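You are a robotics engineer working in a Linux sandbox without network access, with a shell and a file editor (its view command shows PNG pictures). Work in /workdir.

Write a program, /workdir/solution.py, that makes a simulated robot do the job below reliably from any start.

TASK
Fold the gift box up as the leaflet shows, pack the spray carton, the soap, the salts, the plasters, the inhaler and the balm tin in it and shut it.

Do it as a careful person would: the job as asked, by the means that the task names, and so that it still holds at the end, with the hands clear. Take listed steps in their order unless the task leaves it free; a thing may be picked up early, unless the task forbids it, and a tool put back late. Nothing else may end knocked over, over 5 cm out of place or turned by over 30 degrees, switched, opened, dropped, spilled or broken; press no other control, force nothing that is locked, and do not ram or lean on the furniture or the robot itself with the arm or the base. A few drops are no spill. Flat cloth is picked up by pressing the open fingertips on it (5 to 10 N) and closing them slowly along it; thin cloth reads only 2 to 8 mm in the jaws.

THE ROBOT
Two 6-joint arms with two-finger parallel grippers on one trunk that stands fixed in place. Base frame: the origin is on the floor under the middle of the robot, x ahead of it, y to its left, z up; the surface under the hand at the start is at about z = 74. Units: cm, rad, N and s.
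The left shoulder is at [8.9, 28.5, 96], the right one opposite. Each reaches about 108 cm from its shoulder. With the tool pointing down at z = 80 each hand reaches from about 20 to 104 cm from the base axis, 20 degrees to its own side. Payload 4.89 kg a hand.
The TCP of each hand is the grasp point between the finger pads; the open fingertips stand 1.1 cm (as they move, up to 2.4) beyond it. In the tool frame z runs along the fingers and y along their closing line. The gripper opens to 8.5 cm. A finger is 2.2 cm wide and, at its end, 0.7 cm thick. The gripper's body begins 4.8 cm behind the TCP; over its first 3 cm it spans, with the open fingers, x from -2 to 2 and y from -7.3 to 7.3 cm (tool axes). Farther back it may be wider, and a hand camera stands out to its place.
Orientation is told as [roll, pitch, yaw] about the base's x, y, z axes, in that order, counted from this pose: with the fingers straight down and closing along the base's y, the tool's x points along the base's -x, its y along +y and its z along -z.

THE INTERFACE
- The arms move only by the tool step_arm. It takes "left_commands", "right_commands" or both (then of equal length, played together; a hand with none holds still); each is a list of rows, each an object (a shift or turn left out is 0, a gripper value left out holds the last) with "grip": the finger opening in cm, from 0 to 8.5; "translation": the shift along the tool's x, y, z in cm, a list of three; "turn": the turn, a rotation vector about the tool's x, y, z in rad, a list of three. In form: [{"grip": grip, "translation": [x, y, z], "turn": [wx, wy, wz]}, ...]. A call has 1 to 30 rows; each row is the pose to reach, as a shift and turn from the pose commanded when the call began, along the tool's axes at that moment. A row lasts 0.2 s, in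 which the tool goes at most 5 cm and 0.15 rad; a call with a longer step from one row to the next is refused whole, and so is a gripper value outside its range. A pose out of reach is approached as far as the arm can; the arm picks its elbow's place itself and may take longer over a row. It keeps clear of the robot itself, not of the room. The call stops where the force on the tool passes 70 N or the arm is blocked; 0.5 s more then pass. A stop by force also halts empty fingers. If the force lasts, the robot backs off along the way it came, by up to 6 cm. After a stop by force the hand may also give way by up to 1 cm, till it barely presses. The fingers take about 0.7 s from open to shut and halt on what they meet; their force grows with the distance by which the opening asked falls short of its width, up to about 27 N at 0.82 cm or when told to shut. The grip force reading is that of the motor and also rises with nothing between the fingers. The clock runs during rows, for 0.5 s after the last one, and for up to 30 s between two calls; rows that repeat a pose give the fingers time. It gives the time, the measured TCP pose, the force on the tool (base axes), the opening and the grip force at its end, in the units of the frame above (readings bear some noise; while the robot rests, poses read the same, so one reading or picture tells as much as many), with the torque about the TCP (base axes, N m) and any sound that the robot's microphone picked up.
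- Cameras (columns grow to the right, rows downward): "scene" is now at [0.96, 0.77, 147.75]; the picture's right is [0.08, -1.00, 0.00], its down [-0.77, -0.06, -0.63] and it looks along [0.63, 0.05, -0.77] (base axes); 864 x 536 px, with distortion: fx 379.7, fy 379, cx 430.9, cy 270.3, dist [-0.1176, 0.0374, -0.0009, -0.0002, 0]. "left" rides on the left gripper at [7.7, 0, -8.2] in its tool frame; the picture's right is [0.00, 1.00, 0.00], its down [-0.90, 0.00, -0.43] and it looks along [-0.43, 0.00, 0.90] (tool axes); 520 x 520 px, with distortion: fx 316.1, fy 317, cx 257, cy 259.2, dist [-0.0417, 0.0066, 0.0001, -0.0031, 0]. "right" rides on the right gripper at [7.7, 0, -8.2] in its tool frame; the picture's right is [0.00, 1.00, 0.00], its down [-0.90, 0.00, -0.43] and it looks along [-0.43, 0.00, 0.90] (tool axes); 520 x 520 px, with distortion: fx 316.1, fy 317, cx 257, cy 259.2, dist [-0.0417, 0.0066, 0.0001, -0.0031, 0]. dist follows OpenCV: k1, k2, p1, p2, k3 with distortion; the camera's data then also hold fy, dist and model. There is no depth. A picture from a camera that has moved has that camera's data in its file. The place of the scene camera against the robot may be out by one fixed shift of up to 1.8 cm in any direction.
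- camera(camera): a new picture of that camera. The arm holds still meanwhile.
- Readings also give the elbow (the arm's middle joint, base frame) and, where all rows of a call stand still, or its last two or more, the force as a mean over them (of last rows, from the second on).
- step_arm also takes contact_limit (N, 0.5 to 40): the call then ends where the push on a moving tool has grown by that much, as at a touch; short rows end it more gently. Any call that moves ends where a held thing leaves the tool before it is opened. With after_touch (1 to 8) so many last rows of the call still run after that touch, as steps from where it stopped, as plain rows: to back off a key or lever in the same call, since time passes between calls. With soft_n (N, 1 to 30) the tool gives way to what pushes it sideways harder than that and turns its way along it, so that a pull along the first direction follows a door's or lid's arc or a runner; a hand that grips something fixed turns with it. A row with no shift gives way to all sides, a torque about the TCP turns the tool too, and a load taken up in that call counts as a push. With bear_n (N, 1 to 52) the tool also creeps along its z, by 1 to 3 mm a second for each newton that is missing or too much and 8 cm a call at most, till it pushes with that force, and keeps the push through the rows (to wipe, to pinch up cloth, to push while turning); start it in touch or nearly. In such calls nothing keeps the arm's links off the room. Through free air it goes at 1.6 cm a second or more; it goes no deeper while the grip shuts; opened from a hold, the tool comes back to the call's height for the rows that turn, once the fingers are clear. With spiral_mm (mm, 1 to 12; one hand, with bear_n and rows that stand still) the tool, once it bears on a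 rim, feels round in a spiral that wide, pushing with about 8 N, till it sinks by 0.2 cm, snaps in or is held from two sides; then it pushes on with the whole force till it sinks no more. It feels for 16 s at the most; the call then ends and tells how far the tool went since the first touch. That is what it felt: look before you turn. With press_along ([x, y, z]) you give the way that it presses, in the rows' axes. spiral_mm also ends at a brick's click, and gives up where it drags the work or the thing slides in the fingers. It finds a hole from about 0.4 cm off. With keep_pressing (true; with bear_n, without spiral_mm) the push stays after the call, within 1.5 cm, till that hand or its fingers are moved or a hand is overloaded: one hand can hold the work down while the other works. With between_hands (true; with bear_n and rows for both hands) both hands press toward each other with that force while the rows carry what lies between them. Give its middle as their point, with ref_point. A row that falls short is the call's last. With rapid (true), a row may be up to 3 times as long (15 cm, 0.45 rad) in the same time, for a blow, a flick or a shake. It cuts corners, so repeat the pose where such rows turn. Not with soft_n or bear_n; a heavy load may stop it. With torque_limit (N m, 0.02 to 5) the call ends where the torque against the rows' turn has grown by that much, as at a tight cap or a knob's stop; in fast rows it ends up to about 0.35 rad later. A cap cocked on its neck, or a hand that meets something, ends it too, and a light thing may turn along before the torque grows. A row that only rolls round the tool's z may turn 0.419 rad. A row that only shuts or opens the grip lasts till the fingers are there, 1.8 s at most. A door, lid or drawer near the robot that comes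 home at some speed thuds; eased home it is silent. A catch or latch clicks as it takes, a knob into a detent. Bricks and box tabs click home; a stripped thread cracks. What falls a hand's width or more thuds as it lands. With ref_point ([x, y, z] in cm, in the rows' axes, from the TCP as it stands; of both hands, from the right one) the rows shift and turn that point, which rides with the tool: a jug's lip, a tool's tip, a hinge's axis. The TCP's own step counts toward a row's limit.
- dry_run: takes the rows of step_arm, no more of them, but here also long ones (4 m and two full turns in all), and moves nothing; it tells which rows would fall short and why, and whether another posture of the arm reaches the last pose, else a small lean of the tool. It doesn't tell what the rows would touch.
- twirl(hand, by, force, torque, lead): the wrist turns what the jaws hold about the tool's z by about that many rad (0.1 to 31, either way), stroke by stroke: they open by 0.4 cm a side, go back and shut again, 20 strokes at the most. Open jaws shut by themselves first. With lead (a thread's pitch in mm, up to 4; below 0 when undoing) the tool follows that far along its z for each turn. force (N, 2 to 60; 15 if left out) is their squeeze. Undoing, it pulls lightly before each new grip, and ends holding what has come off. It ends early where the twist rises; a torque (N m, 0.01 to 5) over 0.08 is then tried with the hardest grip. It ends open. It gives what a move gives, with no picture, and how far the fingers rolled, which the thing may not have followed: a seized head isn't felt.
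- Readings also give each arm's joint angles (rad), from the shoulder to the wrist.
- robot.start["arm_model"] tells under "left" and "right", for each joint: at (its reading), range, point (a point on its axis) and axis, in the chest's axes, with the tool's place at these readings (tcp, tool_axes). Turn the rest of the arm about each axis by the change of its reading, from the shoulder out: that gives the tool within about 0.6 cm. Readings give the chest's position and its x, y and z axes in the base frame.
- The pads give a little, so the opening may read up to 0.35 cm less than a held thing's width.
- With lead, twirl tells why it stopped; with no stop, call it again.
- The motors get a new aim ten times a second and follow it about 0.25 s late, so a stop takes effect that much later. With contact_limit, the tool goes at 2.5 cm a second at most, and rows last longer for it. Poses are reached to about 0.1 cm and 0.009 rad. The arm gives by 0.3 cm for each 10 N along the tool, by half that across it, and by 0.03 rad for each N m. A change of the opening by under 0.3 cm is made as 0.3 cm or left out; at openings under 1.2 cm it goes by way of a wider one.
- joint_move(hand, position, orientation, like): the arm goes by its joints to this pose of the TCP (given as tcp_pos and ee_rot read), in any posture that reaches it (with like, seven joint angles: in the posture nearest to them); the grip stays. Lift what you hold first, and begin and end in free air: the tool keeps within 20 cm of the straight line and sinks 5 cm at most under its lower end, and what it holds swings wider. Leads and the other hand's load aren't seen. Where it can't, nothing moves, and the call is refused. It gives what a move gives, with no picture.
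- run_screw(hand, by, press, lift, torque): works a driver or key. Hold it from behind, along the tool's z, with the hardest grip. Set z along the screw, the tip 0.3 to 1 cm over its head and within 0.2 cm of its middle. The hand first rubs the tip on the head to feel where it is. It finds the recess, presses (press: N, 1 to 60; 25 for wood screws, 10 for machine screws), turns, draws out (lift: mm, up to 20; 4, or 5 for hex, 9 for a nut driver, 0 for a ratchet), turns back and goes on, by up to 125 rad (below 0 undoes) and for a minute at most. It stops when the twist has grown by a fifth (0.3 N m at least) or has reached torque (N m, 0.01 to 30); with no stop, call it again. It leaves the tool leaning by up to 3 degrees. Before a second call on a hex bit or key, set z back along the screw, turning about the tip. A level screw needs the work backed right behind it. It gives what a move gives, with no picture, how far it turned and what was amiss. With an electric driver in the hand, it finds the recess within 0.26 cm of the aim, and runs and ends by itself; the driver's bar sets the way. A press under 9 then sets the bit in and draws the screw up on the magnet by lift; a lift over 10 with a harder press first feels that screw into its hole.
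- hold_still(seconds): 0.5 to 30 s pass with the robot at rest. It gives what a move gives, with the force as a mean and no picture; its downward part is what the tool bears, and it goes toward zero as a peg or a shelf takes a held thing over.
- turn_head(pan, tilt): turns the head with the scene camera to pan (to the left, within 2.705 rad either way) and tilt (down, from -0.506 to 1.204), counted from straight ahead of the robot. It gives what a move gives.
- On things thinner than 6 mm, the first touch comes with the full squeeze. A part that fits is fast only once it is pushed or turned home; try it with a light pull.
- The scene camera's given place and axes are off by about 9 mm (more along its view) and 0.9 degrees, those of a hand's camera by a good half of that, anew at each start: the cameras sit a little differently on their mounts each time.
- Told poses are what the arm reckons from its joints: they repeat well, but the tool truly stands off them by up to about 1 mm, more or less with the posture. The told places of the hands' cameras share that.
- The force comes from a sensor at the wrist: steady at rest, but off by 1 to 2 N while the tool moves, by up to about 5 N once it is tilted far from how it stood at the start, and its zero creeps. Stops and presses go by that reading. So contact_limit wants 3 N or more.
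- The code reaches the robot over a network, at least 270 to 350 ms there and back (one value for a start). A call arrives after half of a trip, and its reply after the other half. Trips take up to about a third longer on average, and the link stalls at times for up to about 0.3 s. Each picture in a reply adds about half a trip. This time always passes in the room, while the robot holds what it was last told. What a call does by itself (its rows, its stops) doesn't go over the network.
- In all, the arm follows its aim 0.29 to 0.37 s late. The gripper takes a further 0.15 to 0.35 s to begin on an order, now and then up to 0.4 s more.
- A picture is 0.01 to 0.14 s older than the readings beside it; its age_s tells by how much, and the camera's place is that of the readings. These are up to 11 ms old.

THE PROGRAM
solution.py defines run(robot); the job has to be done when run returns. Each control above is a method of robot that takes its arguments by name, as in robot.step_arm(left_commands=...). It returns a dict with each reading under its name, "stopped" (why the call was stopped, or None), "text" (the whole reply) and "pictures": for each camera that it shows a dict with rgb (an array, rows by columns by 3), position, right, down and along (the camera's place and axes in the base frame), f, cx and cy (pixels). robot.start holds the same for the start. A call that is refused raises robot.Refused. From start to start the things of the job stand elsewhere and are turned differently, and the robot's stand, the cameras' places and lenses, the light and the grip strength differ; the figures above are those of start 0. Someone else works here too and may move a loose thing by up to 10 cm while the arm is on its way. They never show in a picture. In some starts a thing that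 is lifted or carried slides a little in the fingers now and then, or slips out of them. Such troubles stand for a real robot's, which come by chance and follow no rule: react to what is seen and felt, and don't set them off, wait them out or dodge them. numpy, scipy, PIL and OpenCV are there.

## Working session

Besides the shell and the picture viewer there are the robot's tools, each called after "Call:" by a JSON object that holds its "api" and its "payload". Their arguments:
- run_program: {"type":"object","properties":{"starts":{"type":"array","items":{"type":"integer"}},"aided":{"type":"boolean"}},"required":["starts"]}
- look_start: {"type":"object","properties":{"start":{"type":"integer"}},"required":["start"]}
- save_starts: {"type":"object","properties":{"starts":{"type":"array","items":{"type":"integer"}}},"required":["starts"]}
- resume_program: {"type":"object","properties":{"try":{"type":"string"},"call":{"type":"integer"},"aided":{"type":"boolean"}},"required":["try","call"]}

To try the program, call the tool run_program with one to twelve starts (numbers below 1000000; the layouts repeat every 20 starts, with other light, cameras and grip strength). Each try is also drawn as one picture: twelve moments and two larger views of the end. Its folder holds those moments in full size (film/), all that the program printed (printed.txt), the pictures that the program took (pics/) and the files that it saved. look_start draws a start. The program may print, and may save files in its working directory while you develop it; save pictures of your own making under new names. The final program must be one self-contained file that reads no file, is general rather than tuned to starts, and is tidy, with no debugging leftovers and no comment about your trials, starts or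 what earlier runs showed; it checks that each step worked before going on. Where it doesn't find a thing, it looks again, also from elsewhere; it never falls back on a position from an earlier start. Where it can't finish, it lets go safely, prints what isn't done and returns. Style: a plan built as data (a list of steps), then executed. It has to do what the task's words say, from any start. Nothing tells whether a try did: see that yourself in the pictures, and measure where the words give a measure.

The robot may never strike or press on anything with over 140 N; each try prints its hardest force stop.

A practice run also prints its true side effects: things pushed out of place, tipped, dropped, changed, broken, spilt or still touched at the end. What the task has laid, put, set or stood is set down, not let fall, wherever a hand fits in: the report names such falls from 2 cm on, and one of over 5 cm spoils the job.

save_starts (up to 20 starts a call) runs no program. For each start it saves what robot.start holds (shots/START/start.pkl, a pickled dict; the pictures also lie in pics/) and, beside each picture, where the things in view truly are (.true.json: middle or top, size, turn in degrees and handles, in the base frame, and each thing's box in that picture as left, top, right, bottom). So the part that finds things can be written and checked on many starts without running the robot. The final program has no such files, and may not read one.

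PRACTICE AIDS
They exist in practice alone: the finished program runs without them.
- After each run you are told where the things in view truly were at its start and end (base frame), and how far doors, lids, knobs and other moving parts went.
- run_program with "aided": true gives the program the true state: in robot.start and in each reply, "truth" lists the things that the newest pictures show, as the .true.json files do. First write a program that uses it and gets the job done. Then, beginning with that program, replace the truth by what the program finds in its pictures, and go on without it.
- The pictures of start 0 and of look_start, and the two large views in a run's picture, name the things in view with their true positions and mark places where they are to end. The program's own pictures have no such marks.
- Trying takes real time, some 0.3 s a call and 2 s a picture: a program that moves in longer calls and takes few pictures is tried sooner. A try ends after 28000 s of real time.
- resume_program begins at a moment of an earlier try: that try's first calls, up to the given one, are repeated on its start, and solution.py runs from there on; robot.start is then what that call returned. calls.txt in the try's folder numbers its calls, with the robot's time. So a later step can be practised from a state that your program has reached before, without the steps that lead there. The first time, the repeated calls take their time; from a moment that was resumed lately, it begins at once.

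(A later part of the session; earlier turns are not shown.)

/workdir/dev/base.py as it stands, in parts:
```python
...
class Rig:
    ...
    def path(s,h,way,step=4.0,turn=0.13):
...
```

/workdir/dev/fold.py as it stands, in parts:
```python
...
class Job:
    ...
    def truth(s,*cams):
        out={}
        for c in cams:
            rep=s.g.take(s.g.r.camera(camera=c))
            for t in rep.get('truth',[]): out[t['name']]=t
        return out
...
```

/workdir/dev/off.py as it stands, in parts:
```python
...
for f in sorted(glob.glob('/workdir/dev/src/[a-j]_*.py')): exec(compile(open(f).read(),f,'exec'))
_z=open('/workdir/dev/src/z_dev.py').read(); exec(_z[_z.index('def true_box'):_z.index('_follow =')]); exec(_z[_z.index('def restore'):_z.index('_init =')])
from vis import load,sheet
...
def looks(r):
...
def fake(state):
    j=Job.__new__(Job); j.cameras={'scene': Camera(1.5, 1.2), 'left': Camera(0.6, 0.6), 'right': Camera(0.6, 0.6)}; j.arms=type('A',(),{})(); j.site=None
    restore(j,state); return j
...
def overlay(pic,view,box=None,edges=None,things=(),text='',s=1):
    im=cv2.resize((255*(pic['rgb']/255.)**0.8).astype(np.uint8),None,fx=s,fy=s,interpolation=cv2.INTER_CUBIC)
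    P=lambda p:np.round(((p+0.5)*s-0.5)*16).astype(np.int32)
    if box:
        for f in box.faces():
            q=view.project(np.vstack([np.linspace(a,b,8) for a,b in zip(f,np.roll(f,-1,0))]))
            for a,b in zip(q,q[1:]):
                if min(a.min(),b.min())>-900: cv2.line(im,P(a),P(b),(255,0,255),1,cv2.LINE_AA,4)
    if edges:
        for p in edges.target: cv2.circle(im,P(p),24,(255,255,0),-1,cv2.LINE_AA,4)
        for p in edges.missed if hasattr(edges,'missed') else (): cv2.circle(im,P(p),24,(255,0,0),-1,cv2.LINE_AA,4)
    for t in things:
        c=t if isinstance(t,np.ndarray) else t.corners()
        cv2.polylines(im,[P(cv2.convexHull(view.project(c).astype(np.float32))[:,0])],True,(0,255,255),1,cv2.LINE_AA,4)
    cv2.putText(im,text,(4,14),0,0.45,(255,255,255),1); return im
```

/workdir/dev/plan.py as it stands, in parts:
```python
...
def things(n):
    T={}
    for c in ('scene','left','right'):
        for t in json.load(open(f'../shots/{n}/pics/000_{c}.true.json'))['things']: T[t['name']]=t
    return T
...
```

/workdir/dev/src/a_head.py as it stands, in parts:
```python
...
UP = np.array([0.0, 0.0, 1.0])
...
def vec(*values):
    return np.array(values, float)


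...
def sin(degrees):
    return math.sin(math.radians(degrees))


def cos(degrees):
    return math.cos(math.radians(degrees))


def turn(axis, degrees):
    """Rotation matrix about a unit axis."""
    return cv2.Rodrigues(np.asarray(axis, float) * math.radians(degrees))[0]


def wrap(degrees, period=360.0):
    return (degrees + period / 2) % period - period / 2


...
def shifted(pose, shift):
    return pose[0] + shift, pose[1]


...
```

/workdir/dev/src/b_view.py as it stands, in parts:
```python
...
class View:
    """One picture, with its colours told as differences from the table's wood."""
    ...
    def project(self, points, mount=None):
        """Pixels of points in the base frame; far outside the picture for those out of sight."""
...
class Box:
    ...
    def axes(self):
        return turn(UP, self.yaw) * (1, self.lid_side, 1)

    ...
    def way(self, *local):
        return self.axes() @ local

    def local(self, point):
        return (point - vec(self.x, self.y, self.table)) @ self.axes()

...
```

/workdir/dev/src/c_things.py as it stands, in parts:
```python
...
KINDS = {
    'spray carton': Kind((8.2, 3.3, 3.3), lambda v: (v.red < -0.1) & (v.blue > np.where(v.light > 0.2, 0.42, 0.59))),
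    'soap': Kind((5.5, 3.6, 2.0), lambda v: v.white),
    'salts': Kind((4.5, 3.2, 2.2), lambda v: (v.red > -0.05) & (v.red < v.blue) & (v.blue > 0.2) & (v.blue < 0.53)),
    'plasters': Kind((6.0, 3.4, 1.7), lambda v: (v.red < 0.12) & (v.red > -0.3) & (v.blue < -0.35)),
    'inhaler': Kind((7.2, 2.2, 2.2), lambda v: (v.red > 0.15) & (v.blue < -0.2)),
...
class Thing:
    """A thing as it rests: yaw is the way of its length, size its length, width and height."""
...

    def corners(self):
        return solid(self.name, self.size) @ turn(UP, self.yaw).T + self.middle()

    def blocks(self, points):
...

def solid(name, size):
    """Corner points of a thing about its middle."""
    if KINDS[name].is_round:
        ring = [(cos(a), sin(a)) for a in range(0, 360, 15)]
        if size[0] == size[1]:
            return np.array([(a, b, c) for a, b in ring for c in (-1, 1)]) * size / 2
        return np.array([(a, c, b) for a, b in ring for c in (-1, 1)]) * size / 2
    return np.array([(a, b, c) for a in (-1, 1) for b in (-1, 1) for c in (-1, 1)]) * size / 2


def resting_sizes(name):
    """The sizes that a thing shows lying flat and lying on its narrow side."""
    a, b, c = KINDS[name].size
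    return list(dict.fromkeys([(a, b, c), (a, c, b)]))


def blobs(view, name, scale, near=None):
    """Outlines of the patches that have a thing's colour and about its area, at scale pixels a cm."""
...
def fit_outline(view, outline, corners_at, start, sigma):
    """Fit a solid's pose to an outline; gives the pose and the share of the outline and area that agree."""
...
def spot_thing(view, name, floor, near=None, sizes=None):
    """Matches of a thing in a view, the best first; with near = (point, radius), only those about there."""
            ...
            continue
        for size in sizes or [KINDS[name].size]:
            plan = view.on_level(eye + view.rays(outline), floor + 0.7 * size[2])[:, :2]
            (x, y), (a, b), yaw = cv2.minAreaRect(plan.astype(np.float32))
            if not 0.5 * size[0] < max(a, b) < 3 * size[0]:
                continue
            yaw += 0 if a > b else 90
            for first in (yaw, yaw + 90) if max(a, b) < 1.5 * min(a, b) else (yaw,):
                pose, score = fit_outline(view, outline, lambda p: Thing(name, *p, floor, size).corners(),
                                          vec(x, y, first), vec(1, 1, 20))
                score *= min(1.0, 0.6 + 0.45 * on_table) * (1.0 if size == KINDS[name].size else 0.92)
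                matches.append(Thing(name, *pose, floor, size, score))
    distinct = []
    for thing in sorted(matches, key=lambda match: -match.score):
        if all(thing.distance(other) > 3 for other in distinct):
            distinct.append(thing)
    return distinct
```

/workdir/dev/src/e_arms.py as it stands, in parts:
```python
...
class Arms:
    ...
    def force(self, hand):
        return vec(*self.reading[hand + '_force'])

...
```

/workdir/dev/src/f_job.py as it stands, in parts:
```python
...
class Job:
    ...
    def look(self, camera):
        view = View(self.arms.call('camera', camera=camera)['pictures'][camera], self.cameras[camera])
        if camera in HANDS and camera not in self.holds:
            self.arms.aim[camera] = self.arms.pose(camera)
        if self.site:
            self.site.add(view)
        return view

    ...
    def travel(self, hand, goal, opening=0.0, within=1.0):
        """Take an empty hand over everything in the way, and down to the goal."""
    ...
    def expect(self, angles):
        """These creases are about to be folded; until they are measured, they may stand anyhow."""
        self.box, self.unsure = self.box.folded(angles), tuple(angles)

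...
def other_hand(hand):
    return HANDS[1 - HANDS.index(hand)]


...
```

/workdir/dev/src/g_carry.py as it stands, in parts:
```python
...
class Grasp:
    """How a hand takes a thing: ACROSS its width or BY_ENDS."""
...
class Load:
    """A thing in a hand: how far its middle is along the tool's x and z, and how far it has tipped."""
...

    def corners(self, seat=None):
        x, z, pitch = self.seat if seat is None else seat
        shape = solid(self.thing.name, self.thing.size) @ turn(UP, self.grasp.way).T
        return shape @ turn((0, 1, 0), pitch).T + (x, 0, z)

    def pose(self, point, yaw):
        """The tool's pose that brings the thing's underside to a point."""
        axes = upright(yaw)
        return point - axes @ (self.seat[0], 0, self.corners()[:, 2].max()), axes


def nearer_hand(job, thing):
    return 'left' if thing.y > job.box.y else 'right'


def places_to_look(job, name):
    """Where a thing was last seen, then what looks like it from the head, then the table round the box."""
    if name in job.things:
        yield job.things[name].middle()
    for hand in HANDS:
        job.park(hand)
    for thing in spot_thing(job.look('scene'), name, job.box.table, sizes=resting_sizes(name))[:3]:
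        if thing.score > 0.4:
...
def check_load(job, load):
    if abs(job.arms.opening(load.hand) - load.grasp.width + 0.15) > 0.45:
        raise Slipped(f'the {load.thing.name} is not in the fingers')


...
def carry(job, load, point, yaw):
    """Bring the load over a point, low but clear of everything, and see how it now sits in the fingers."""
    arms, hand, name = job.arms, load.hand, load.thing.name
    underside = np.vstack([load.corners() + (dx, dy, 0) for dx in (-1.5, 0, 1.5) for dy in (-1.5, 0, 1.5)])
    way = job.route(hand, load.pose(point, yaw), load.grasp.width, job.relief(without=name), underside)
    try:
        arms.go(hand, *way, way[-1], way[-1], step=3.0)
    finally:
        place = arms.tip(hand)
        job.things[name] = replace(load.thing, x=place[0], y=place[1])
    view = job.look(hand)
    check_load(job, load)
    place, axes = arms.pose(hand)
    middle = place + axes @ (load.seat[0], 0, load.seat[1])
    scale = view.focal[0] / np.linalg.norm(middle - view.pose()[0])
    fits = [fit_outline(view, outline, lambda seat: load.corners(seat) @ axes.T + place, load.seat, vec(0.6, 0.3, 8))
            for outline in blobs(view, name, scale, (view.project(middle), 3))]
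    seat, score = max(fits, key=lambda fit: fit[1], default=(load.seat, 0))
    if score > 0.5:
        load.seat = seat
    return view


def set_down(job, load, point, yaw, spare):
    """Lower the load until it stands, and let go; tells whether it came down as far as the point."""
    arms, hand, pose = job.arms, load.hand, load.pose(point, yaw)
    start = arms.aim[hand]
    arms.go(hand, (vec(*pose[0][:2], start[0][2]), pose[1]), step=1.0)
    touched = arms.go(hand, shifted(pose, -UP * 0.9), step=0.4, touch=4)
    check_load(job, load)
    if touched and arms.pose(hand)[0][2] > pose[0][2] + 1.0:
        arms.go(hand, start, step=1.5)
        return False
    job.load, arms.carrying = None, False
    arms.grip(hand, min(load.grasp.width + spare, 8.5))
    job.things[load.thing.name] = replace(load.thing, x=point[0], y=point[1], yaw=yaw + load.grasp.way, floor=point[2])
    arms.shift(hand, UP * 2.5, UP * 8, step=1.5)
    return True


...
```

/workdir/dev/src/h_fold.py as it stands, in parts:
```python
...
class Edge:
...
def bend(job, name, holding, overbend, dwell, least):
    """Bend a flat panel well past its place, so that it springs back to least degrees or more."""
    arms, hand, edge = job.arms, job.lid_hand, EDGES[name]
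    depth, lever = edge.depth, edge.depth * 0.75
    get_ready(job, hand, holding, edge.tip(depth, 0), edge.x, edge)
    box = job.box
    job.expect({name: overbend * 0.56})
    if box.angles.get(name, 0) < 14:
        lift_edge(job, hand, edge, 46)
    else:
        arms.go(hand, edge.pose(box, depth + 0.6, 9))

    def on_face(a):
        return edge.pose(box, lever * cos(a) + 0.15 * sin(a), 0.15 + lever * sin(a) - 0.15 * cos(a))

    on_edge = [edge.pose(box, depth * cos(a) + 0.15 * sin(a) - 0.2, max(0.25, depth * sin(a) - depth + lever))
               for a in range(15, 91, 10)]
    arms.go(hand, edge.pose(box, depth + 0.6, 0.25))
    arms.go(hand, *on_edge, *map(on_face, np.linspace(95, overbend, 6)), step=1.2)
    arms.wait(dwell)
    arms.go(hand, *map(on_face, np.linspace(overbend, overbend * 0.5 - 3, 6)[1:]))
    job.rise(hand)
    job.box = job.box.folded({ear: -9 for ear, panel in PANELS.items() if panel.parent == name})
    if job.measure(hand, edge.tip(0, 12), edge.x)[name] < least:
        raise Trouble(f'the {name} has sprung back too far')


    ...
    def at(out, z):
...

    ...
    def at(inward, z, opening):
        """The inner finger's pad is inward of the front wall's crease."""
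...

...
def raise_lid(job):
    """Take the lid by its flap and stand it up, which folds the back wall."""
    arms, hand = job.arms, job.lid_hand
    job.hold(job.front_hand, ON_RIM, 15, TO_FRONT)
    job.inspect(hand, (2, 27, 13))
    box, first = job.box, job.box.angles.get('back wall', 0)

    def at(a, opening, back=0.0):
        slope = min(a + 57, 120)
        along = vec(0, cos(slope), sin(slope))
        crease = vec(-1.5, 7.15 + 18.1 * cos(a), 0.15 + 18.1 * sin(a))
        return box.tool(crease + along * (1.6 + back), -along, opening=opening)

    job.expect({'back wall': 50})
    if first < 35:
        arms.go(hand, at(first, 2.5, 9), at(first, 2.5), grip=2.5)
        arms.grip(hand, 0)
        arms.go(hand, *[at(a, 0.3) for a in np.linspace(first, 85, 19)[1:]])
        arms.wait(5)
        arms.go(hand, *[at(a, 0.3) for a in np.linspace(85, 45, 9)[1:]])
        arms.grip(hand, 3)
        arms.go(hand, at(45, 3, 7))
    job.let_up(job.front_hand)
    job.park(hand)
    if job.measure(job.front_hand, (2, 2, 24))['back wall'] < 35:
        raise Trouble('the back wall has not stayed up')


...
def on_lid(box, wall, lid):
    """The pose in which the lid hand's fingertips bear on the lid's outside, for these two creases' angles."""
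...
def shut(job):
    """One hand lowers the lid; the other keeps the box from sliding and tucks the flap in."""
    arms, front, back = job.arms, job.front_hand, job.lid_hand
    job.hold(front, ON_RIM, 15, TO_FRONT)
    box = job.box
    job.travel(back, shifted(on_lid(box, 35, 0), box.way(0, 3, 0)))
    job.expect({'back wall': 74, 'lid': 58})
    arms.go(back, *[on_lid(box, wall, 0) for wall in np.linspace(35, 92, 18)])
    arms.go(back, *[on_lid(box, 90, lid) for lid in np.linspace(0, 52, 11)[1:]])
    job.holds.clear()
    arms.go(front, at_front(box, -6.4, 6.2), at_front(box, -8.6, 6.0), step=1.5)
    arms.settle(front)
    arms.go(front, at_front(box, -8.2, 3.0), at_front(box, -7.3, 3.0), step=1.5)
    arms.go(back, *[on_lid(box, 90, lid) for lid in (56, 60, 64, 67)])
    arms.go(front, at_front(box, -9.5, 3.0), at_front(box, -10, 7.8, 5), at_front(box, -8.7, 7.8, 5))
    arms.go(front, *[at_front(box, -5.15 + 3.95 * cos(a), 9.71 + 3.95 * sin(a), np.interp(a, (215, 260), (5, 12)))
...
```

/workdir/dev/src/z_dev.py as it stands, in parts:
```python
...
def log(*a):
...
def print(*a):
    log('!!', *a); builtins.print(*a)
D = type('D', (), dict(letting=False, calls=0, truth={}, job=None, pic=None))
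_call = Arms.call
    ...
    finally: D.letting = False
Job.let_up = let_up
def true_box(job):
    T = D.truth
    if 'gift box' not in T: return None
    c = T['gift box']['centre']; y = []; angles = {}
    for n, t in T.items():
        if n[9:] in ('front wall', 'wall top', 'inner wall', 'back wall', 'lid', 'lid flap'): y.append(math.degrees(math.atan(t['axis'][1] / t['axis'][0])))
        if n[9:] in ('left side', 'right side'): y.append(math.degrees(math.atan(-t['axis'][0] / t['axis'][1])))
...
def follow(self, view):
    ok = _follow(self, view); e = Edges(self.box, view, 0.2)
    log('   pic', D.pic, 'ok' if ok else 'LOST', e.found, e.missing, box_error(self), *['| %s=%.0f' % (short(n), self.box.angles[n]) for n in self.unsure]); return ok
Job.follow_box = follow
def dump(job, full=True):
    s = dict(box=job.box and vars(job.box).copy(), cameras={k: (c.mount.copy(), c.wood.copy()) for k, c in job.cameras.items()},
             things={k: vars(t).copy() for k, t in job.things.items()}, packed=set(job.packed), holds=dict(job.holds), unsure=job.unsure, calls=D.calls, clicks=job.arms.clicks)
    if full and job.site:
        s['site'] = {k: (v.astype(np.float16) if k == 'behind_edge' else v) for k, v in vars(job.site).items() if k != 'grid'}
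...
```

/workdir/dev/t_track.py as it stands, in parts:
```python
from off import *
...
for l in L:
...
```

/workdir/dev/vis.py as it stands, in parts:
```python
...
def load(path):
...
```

View /tmp/a.png

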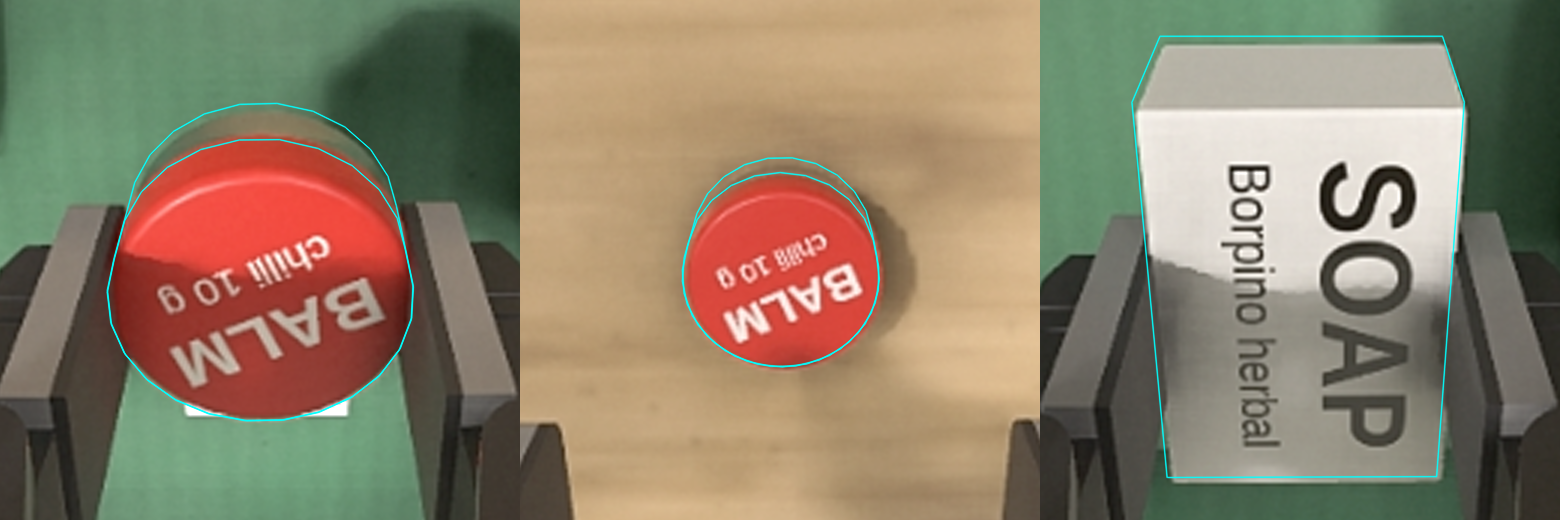

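```bash
cd /workdir/dev; python3 - <<'E'
p='src/c_things.py'; s=open(p).read()
s=s.replace('''    def corners(self):
        return solid(self.name, self.size) @ turn(UP, self.yaw).T + self.middle()
''','''    def painted(self):
        return solid(self.name, self.size, painted=True) @ turn(UP, self.yaw).T + self.middle()
''')
a=s.index('def solid'); b=s.index('def resting_sizes')
s=s[:a]+'''def solid(name, size, painted=False):
    """Corner points of a thing about its middle, or of its coloured part: of the tin that is only the lid."""
    if KINDS[name].is_round:
        ring = [(cos(a), sin(a)) for a in range(0, 360, 15)]
        if size[0] == size[1]:
            return np.array([(a, b, c) for a, b in ring for c in (0.05 if painted else -1, 1)]) * size / 2
        return np.array([(a, c, b) for a, b in ring for c in (-1, 1)]) * size / 2
    return np.array([(a, b, c) for a in (-1, 1) for b in (-1, 1) for c in (-1, 1)]) * size / 2


'''+s[b:]
s=s.replace("Thing(name, *p, floor, size).corners()","Thing(name, *p, floor, size).painted()")
open(p,'w').write(s)
p='src/g_carry.py'; s=open(p).read()
s=s.replace('''    def corners(self, seat=None):
        x, z, pitch = self.seat if seat is None else seat
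        shape = solid(self.thing.name, self.thing.size) @ turn(UP, self.grasp.way).T
''','''    def corners(self, seat=None, painted=False):
        x, z, pitch = self.seat if seat is None else seat
        shape = solid(self.thing.name, self.thing.size, painted) @ turn(UP, self.grasp.way).T * (1, 1, -1)
''')
a=s.index('    view = job.look(hand)\n    check_load'); b=s.index('def set_down')
s=s[:a]+'''    view = job.look(hand)
    check_load(job, load)
    load.see_seat(view, *arms.pose(hand))
    return view


'''+s[b:]
s=s.replace('''        return point - axes @ (self.seat[0], 0, self.corners()[:, 2].max()), axes
''','''        return point - axes @ (self.seat[0], 0, self.corners()[:, 2].max()), axes

    def see_seat(self, view, place, axes):
        """Update the seat from the hand's own view."""
        middle = place + axes @ (self.seat[0], 0, self.seat[1])
        scale = view.focal[0] / np.linalg.norm(middle - view.pose()[0])
        fits = [fit_outline(view, outline, lambda seat: self.corners(seat, True) @ axes.T + place,
                            self.seat, vec(0.6, 0.3, 8))
                for outline in blobs(view, self.thing.name, scale, (view.project(middle), 3))]
        seat, score = max(fits, key=lambda fit: fit[1], default=(self.seat, 0))
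        if score > 0.5:
            self.seat = seat
        return score
''')
s=s.replace('''def nearer_hand(job, thing):
    return 'left' if thing.y > job.box.y else 'right'


''','')
open(p,'w').write(s)
p='off.py'; s=open(p).read(); s=s.replace('t.corners()','t.painted()'); open(p,'w').write(s)
p='src/h_fold.py'; s=open(p).read()
s=s.replace("if first < 35:","if first < 28:").replace("['back wall'] < 35:","['back wall'] < 28:").replace("job.expect({'back wall': 50})","job.expect({'back wall': 38})")
s=s.replace("np.linspace(first, 85, 19)","np.linspace(first, 88, 19)").replace("np.linspace(85, 45, 9)","np.linspace(88, 38, 9)").replace("at(45, 3, 7)","at(38, 3, 7)")
s=s.replace('''    box = job.box
    job.travel(back, shifted(on_lid(box, 35, 0), box.way(0, 3, 0)))
''','''    box, first = job.box, min(job.box.angles['back wall'] - 4, 50)
    job.travel(back, shifted(on_lid(box, first, 0), box.way(0, 3, 0)))
''').replace("np.linspace(35, 92, 18)","np.linspace(first, 92, 18)")
open(p,'w').write(s)
p='src/z_dev.py'; s=open(p).read()
s=s.replace("Job.let_up = let_up\n","""Job.let_up = let_up
_seat = Load.see_seat
def see_seat(self, view, place, axes):
    r = _seat(self, view, place, axes); t = D.truth.get(self.thing.name)
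    log('   seat', D.pic, self.seat, 'score %.2f' % r, *(((vec(*t['centre']) - place) @ axes, 'tilt', t.get('tilt')) if t else ())); return r
Load.see_seat = see_seat
""")
open(p,'w').write(s)
E
python3 - <<'E'
import sys; sys.path.insert(0,'/workdir/dev')
from off import *
for l in looks('040'):
    if l['call'] in (306,320,322,340,342,372,374):
        n='balm tin' if l['call']>306 else 'soap'; j=fake(l['state']); v=View(l['pic'],j.cameras['left']); p,A=l['pose']['left']
        ld=Load('left',j.things[n],Grasp(0,3.7,5,None,0),vec(0,2,0)); print(l['call'],ld.see_seat(v,p,A),ld.seat,(vec(*l['truth'][n]['centre'])-p)@A)
    elif l['call'] in (312,314,332,334,364,366):
        j=fake(l['state']); v=View(l['pic'],j.cameras['left']); t=spot_thing(v,'balm tin',74)[0]; print(l['call'],'spot',t.middle()-l['truth']['balm tin']['centre'],t.score)
E
cd /workdir/dev; ./mk dev from=040:18
```

```text
306 0.5209578616079975 [ 0.37  1.56 11.3 ] [0.26 0.04 2.1 ]
312 spot [0.06 0.12 0.  ] 0.9988531486001249
314 spot [0.06 0.06 0.  ] 0.9996758497111301
320 0.8587517341134264 [0.03 2.26 0.64] [0.16 0.1  1.99]
322 0.8409576013156531 [-0.01  2.22 -0.08] [0.2  0.01 2.02]
332 spot [0.07 0.11 0.  ] 0.999310859198706
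334 spot [0.07 0.08 0.  ] 0.9998060113817843
340 0.9306273212160735 [0.08 2.14 2.08] [0.2  0.04 1.99]
342 0.9212684663980394 [0.03 2.09 1.9 ] [ 0.14 -0.01  1.96]
364 spot [0.06 0.07 0.  ] 0.9988150714124339
366 spot [-0.01  0.05  0.  ] 0.9996832076956123
372 0.8471827629693397 [-0.03  2.2   1.22] [0.11 0.09 1.93]
374 0.8479073774615761 [-0.07  2.16  0.61] [ 0.17 -0.01  1.91]
040_start7 call 310
```

```bash
cd /workdir/dev; python3 - <<'E'
from off import *
l=[l for l in looks('040') if l['call']==306][0]; j=fake(l['state']); v=View(l['pic'],j.cameras['left'])
for r in range(240,400,14): print(r,[ '%.2f %.2f %.2f'%(v.red[r,c],v.blue[r,c],v.light[r,c]) for c in (190,215,298,310)])
E
```

```text
240 ['-0.59 0.01 -0.31', '-0.27 0.19 0.06', '-0.29 0.17 -0.24', '-0.59 0.03 -0.92']
254 ['-0.58 0.01 -0.29', '-0.17 0.23 0.12', '-0.17 0.24 0.13', '-0.56 0.02 -0.98']
268 ['-0.59 0.01 -0.34', '-0.17 0.28 0.45', '-0.16 0.28 0.47', '-0.57 0.00 -1.09']
282 ['-0.60 0.01 -0.36', '-0.16 0.28 0.41', '-0.17 0.27 0.44', '-0.63 -0.03 -1.19']
296 ['-0.44 0.09 -0.45', '-0.17 0.27 0.38', '-0.16 0.28 0.40', '-0.29 0.17 -0.64']
310 ['-0.19 0.25 -0.42', '-0.16 0.27 0.34', '-0.16 0.28 0.26', '-0.19 0.24 -0.46']
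324 ['-0.18 0.26 -0.40', '-0.16 0.22 -0.31', '-0.16 0.27 -0.35', '-0.17 0.25 -0.46']
338 ['-0.17 0.24 -1.26', '-0.16 0.23 -0.38', '-0.18 0.18 -1.09', '-0.16 0.20 -1.26']
352 ['-0.15 0.23 -0.91', '-0.17 0.22 -0.30', '-0.15 0.21 -0.94', '-0.16 0.24 -0.90']
366 ['-0.16 0.22 -0.90', '-0.17 0.21 -0.19', '-0.24 0.17 -0.39', '-0.16 0.25 -0.90']
380 ['-0.17 0.22 -0.95', '-0.17 0.21 -0.09', '-0.38 0.09 -0.73', '-0.17 0.24 -1.22']
394 ['-0.17 0.18 -1.54', '-0.61 0.02 -0.84', '-0.60 0.03 -0.87', '-0.18 0.19 -1.67']
```

Call:
{"api": "resume_program", "payload": {"try": "040_start7", "call": 310, "aided": true}}

```text
start 7: the program ran to its end; ended at 979 s after 112 calls; force stops 0; side effects: none; picture: runs/041_start7/film.png
truly, at the start (base frame, cm): gift box middle [71.2, 5.7, 74.1], turned 156.0 degrees; spray carton middle [83.3, 33.4, 75.6], turned 7.0 degrees; gift box inside top [71.1, 5.6, 74.3], turned 156.0 degrees; soap middle [62.5, 38.1, 75.0], turned 31.0 degrees; salts middle [68.0, -30.3, 75.1], turned -134.0 degrees; plasters middle [82.1, -30.1, 74.8], turned 148.0 degrees; inhaler middle [59.3, -28.8, 75.1], turned 157.0 degrees; balm tin middle [71.1, 29.3, 74.9], turned -67.0 degrees; gift box lid flap middle [60.1, -19.2, 74.1], turned to 0.0 degrees (shut 90.0, open 0.0); gift box lid middle [63.6, -11.3, 74.1], turned to -0.0 degrees (shut 90.0, open 0.0); gift box right front ear middle [64.1, 19.5, 74.1], turned to -0.0 degrees (shut 90.0, open 0.0); gift box left lid wing middle [73.6, -16.1, 74.1], turned to 0.0 degrees (shut 90.0, open 0.0); gift box right lid wing middle [53.4, -7.1, 74.1], turned to 0.0 degrees (shut 90.0, open 0.0); gift box inner wall middle [77.3, 19.4, 74.1], turned to -0.0 degrees (shut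 90.0, open 0.0); gift box wall top middle [76.2, 17.0, 74.1], turned to -0.0 degrees (shut 90.0, open 0.0); gift box front wall middle [75.1, 14.5, 74.1], turned to -0.0 degrees (shut 90.0, open 0.0)
truly, at the end (base frame, cm): gift box middle [71.1, 5.7, 74.1], turned 157.0 degrees; gift box inside top [71.0, 5.6, 74.3], turned 157.0 degrees; purple sample bottle middle [71.6, -49.0, 77.5], turned -78.0 degrees; yellow sample bottle middle [60.6, -50.0, 77.5], turned -105.0 degrees; wooden tray middle [70.0, 61.8, 75.5], turned -90.0 degrees; gift box wall top middle [73.8, 12.1, 79.0], turned to 81.0 degrees (shut 90.0, open 0.0); gift box back wall middle [68.3, -1.0, 76.6], turned to 87.6 degrees (shut 90.0, open 0.0); red sample bottle middle [65.6, -57.0, 77.5], turned -87.0 degrees; gift box front wall middle [73.9, 12.4, 76.6], turned to 89.5 degrees (shut 90.0, open 0.0); gift box inner wall middle [73.6, 11.7, 76.7], turned to 98.2 degrees (shut 90.0, open 0.0); gift box lid flap middle [73.4, 11.3, 76.3], turned to 84.3 degrees (shut 90.0, open 0.0); gift box right side middle [62.2, 9.5, 76.6], turned to 89.7 degrees (shut 90.0, open 0.0); gift box right lid wing middle [62.5, 8.8, 76.8], turned to 92.3 degrees (shut 90.0, open 0.0); green sample bottle middle [77.6, -58.0, 77.5], turned -96.0 degrees; gift box lid middle [70.8, 5.1, 78.6], turned to 95.3 degrees (shut 90.0, open 0.0); gift box left lid wing middle [79.3, 1.7, 76.8], turned to 92.0 degrees (shut 90.0, open 0.0)
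truly, parts that move: gift box lid flap turns from 90 (shut) to 0 (open) degrees: 0 at the start, 0 to 100.7 on the way, 84.3 at the end; gift box lid turns from 90 (shut) to 0 (open) degrees: -0 at the start, -0 to 95.3 on the way, 95.3 at the end; gift box right front ear turns from 90 (shut) to 0 (open) degrees: -0 at the start, -0 to 89.6 on the way, 89.6 at the end; gift box left lid wing turns from 90 (shut) to 0 (open) degrees: 0 at the start, 0 to 92.4 on the way, 92 at the end; gift box right lid wing turns from 90 (shut) to 0 (open) degrees: 0 at the start, 0 to 92.8 on the way, 92.3 at the end; gift box inner wall turns from 90 (shut) to 0 (open) degrees: -0 at the start, -0 to 98.2 on the way, 98.2 at the end; gift box wall top turns from 90 (shut) to 0 (open) degrees: -0 at the start, -0 to 81 on the way, 81 at the end; gift box front wall turns from 90 (shut) to 0 (open) degrees: -0 at the start, -0 to 90.5 on the way, 89.5 at the end
pack the salts: the fingers have not closed on the salts
```

```bash
cd /workdir/dev; ./lg 1 250
```

```text
== 041_start7
18 pack the balm tin: call 310 t 712
   seat 320 [-0.02  2.16  2.52] score 0.94 [0.09 0.05 2.02] tilt 0
   pic 320 ok 104 3 err 0.09 -0.11 -0.1 nfe 85/90 wt 86/81
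19 pack the inhaler: call 324 t 742
   seat 336 [0.07 1.7  3.56] score 0.95 [0.04 0.02 1.53] tilt 1
   pic 336 ok 74 24 err 0.06 -0.08 0.1 wt 86/81 nfe 85/90
20 pack the plasters: call 340 t 784
   seat 350 [0.22 1.75 3.46] score 0.71 [-0.01 -0.01  2.02] tilt 1
   pic 350 ok 57 11 err -0.11 -0.22 0.1 wt 86/81 nfe 85/90
21 pack the salts: call 354 t 818
!! pack the salts: the fingers have not closed on the salts
   seat 377 [ 0.41  1.82 -4.23] score 0.66 [0.14 0.04 2.26] tilt 0
   pic 377 ok 73 4 err 0.03 -0.27 0.1 wt 87/81 ffe 85/90
22 pack the spray carton: call 381 t 877
   seat 392 [ 0.01  3.36 -7.72] score 0.64 [0.05 0.03 2.94] tilt 0
   pic 392 ok 62 6 err 0.15 -0.18 -0.3 wt 87/81
23 shut the lid: call 396 t 914
   pic 398 ok 92 1 err 0.08 -0.17 0.1 wt 87/81 ffe 85/90
   pic 421 ok 114 7 err 0.09 -0.00 0.3 wt 87/81 flap 72/84 lid 91/95 | bw=89 | lid=91 | flap=72
pack the salts: the fingers have not closed on the salts
```

```bash
cd /workdir/dev; ./lk 041 320:430 5 0.6
```

```text
[320, 327, 329, 336, 342, 344, 350, 356, 358, 368, 370, 377, 384, 386, 392, 398, 421]
```

View /tmp/a.png

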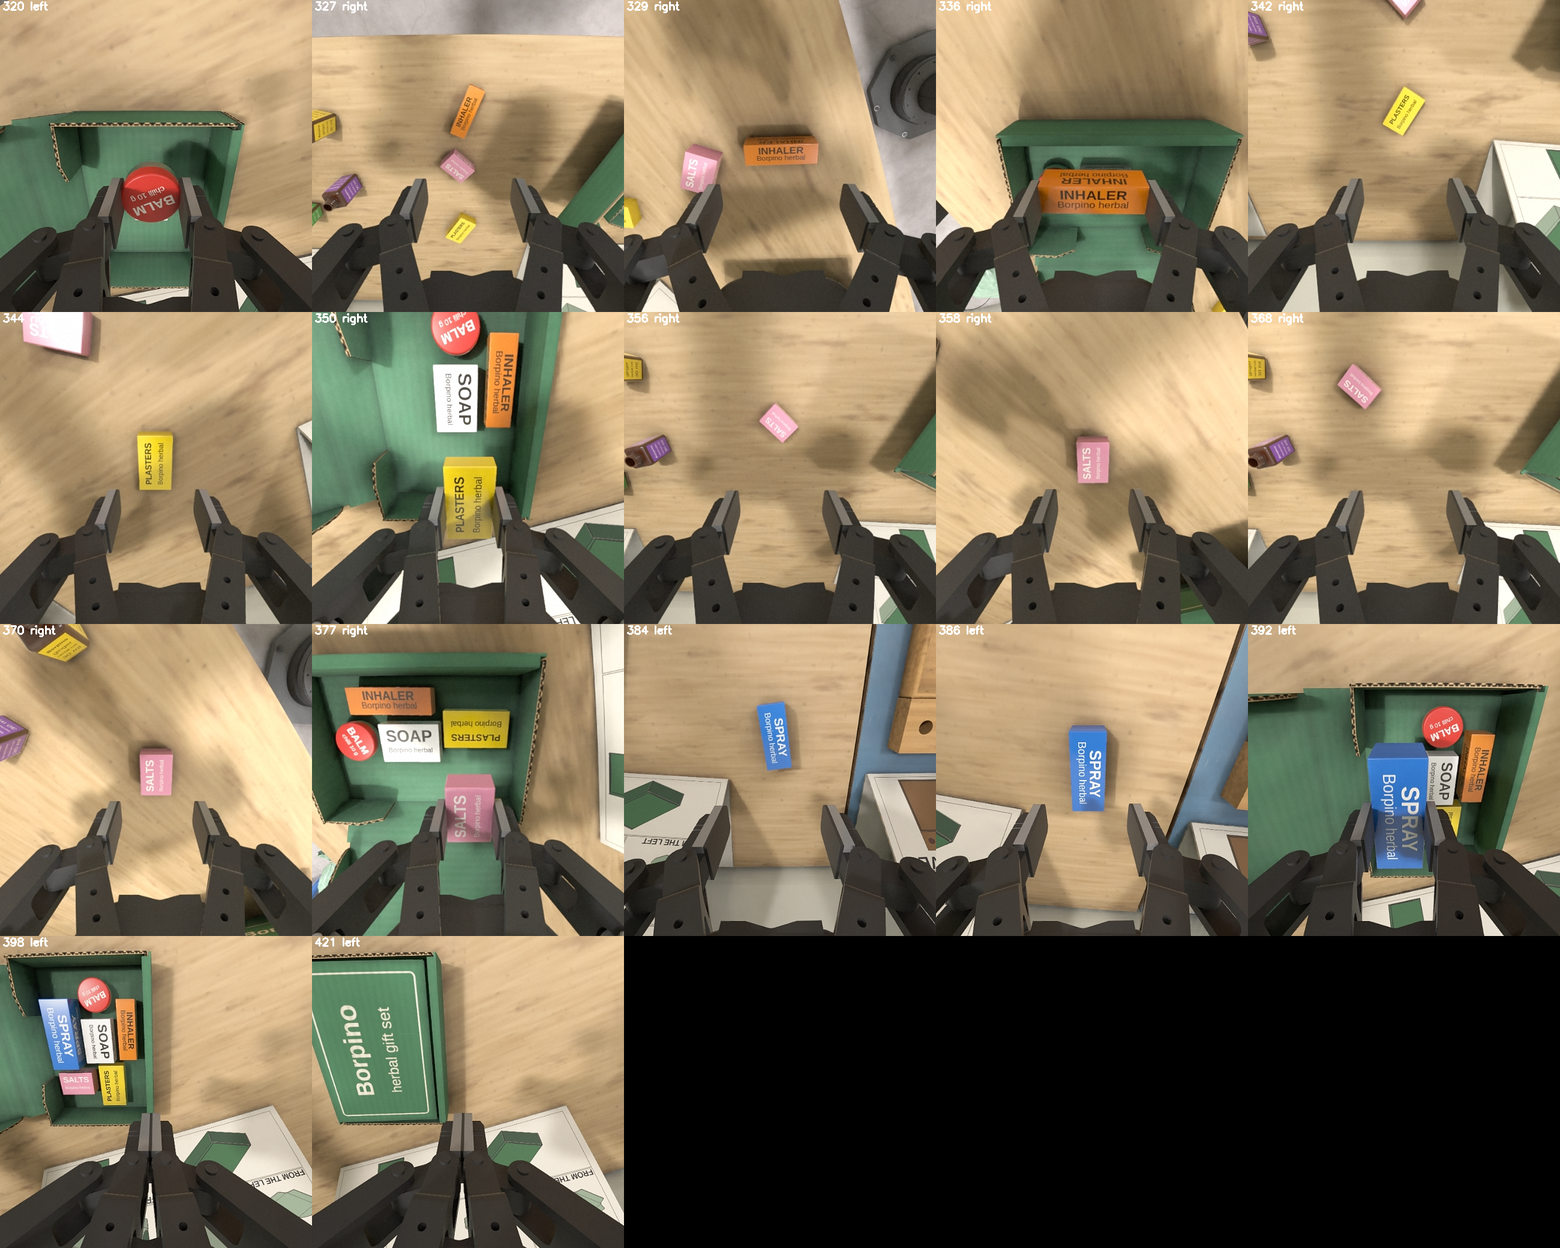

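```bash
cd /workdir/dev; python3 - <<'E'
p='src/z_dev.py'; s=open(p).read()
s=s.replace("for n in self.unsure]); return ok","""for n in self.unsure])
    t = true_box(self)
    if t and len(self.packed) == 6 and not D.listed:
        D.listed = True
        log('   in box', *['%s %s %.0f t%s' % (n[:4], t.local(vec(*D.truth[n]['centre'])), wrap(D.truth[n].get('yaw', 0) - t.yaw, 90), D.truth[n].get('tilt')) for n in KINDS if n in D.truth])
    return ok""").replace("dict(letting=False,","dict(listed=False, letting=False,")
s=s.replace("Load.see_seat = see_seat\n","""Load.see_seat = see_seat
_lift = lift_edge
def lift_edge(job, hand, edge, top):
    go, F = job.arms.go, []
    def spy(*a, **k):
        r = go(*a, **k); f = job.arms.force(hand) @ job.box.axes(); F.append('%.0f/%.0f' % (f @ edge.outward, f[2])); return r
    job.arms.go = spy
    try: _lift(job, hand, edge, top)
    finally:
        del job.arms.go; log('   lift', *F[2:6], 'hold', job.arms.force(other_hand(hand)) @ job.box.axes())
""")
open(p,'w').write(s)
E
cat > sm <<'E'
#!/usr/bin/env python3
# sm n : short summary of the last n runs (problems only)
import sys,glob,re
for d in sorted(glob.glob('/workdir/runs/*'),key=lambda d:(d.split('/')[-1].split('_')[0],int(d.split('start')[-1])))[-int(sys.argv[1]):]:
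    print('==',d.split('/')[-1]); step=''; ang=[]; 
    try: L=open(d+'/log.txt').read().replace('np.float64','').splitlines()
    except Exception: continue
    prev=''
    for l in L:
        m=re.match(r'(\d+) .*call (\d+)',l)
        if m: step='%s@%s'%m.groups(); continue
        m=re.match(r'\s+pic \d+ (\w+) (\d+) (\d+) err (\S+) (\S+) (\S+)(.*)',l)
        if m:
            if '|' in l: ang+=[x.strip().split('=')[1] for x in l.split('|')[1:]]
            big=[x for x in re.findall(r'(\w+) (-?\d+)/(-?\d+)',m[7]) if abs(int(x[1])-int(x[2]))>(13 if x[0] in('flap','wt','iw') else 7)]
            if m[1]!='ok' or max(abs(float(m[4])),abs(float(m[5])))>0.38 or abs(float(m[6]))>1.2 or big: print(' ',step,l.strip()[:150])
        elif 'lift' in l and '!!' not in l: prev=l
        elif 'seat' in l:
            if len(sys.argv)>2: print(' ',step,l.strip())
        elif 'held thing' in l and step.startswith('11') or 'click, click' in l and step.startswith(('11','12')): pass
        elif 'table ' in l and '!!' not in l: print(' ',l.strip()[:38],l[l.rindex('['):])
        elif 'in box' in l:
            if len(sys.argv)>2: print(' ',l.strip())
        else:
            print(' ',step,l.strip()[:170], prev.strip() if 'sprung' in l or 'slipped off' in l else '')
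    print('  angles',*ang,'| last',step)
    p=open(d+'/printed.txt').read()
    if 'Traceback' in p: print(p[-700:])
E
chmod +x sm; ./mk dev
```

```text
(no output)
```

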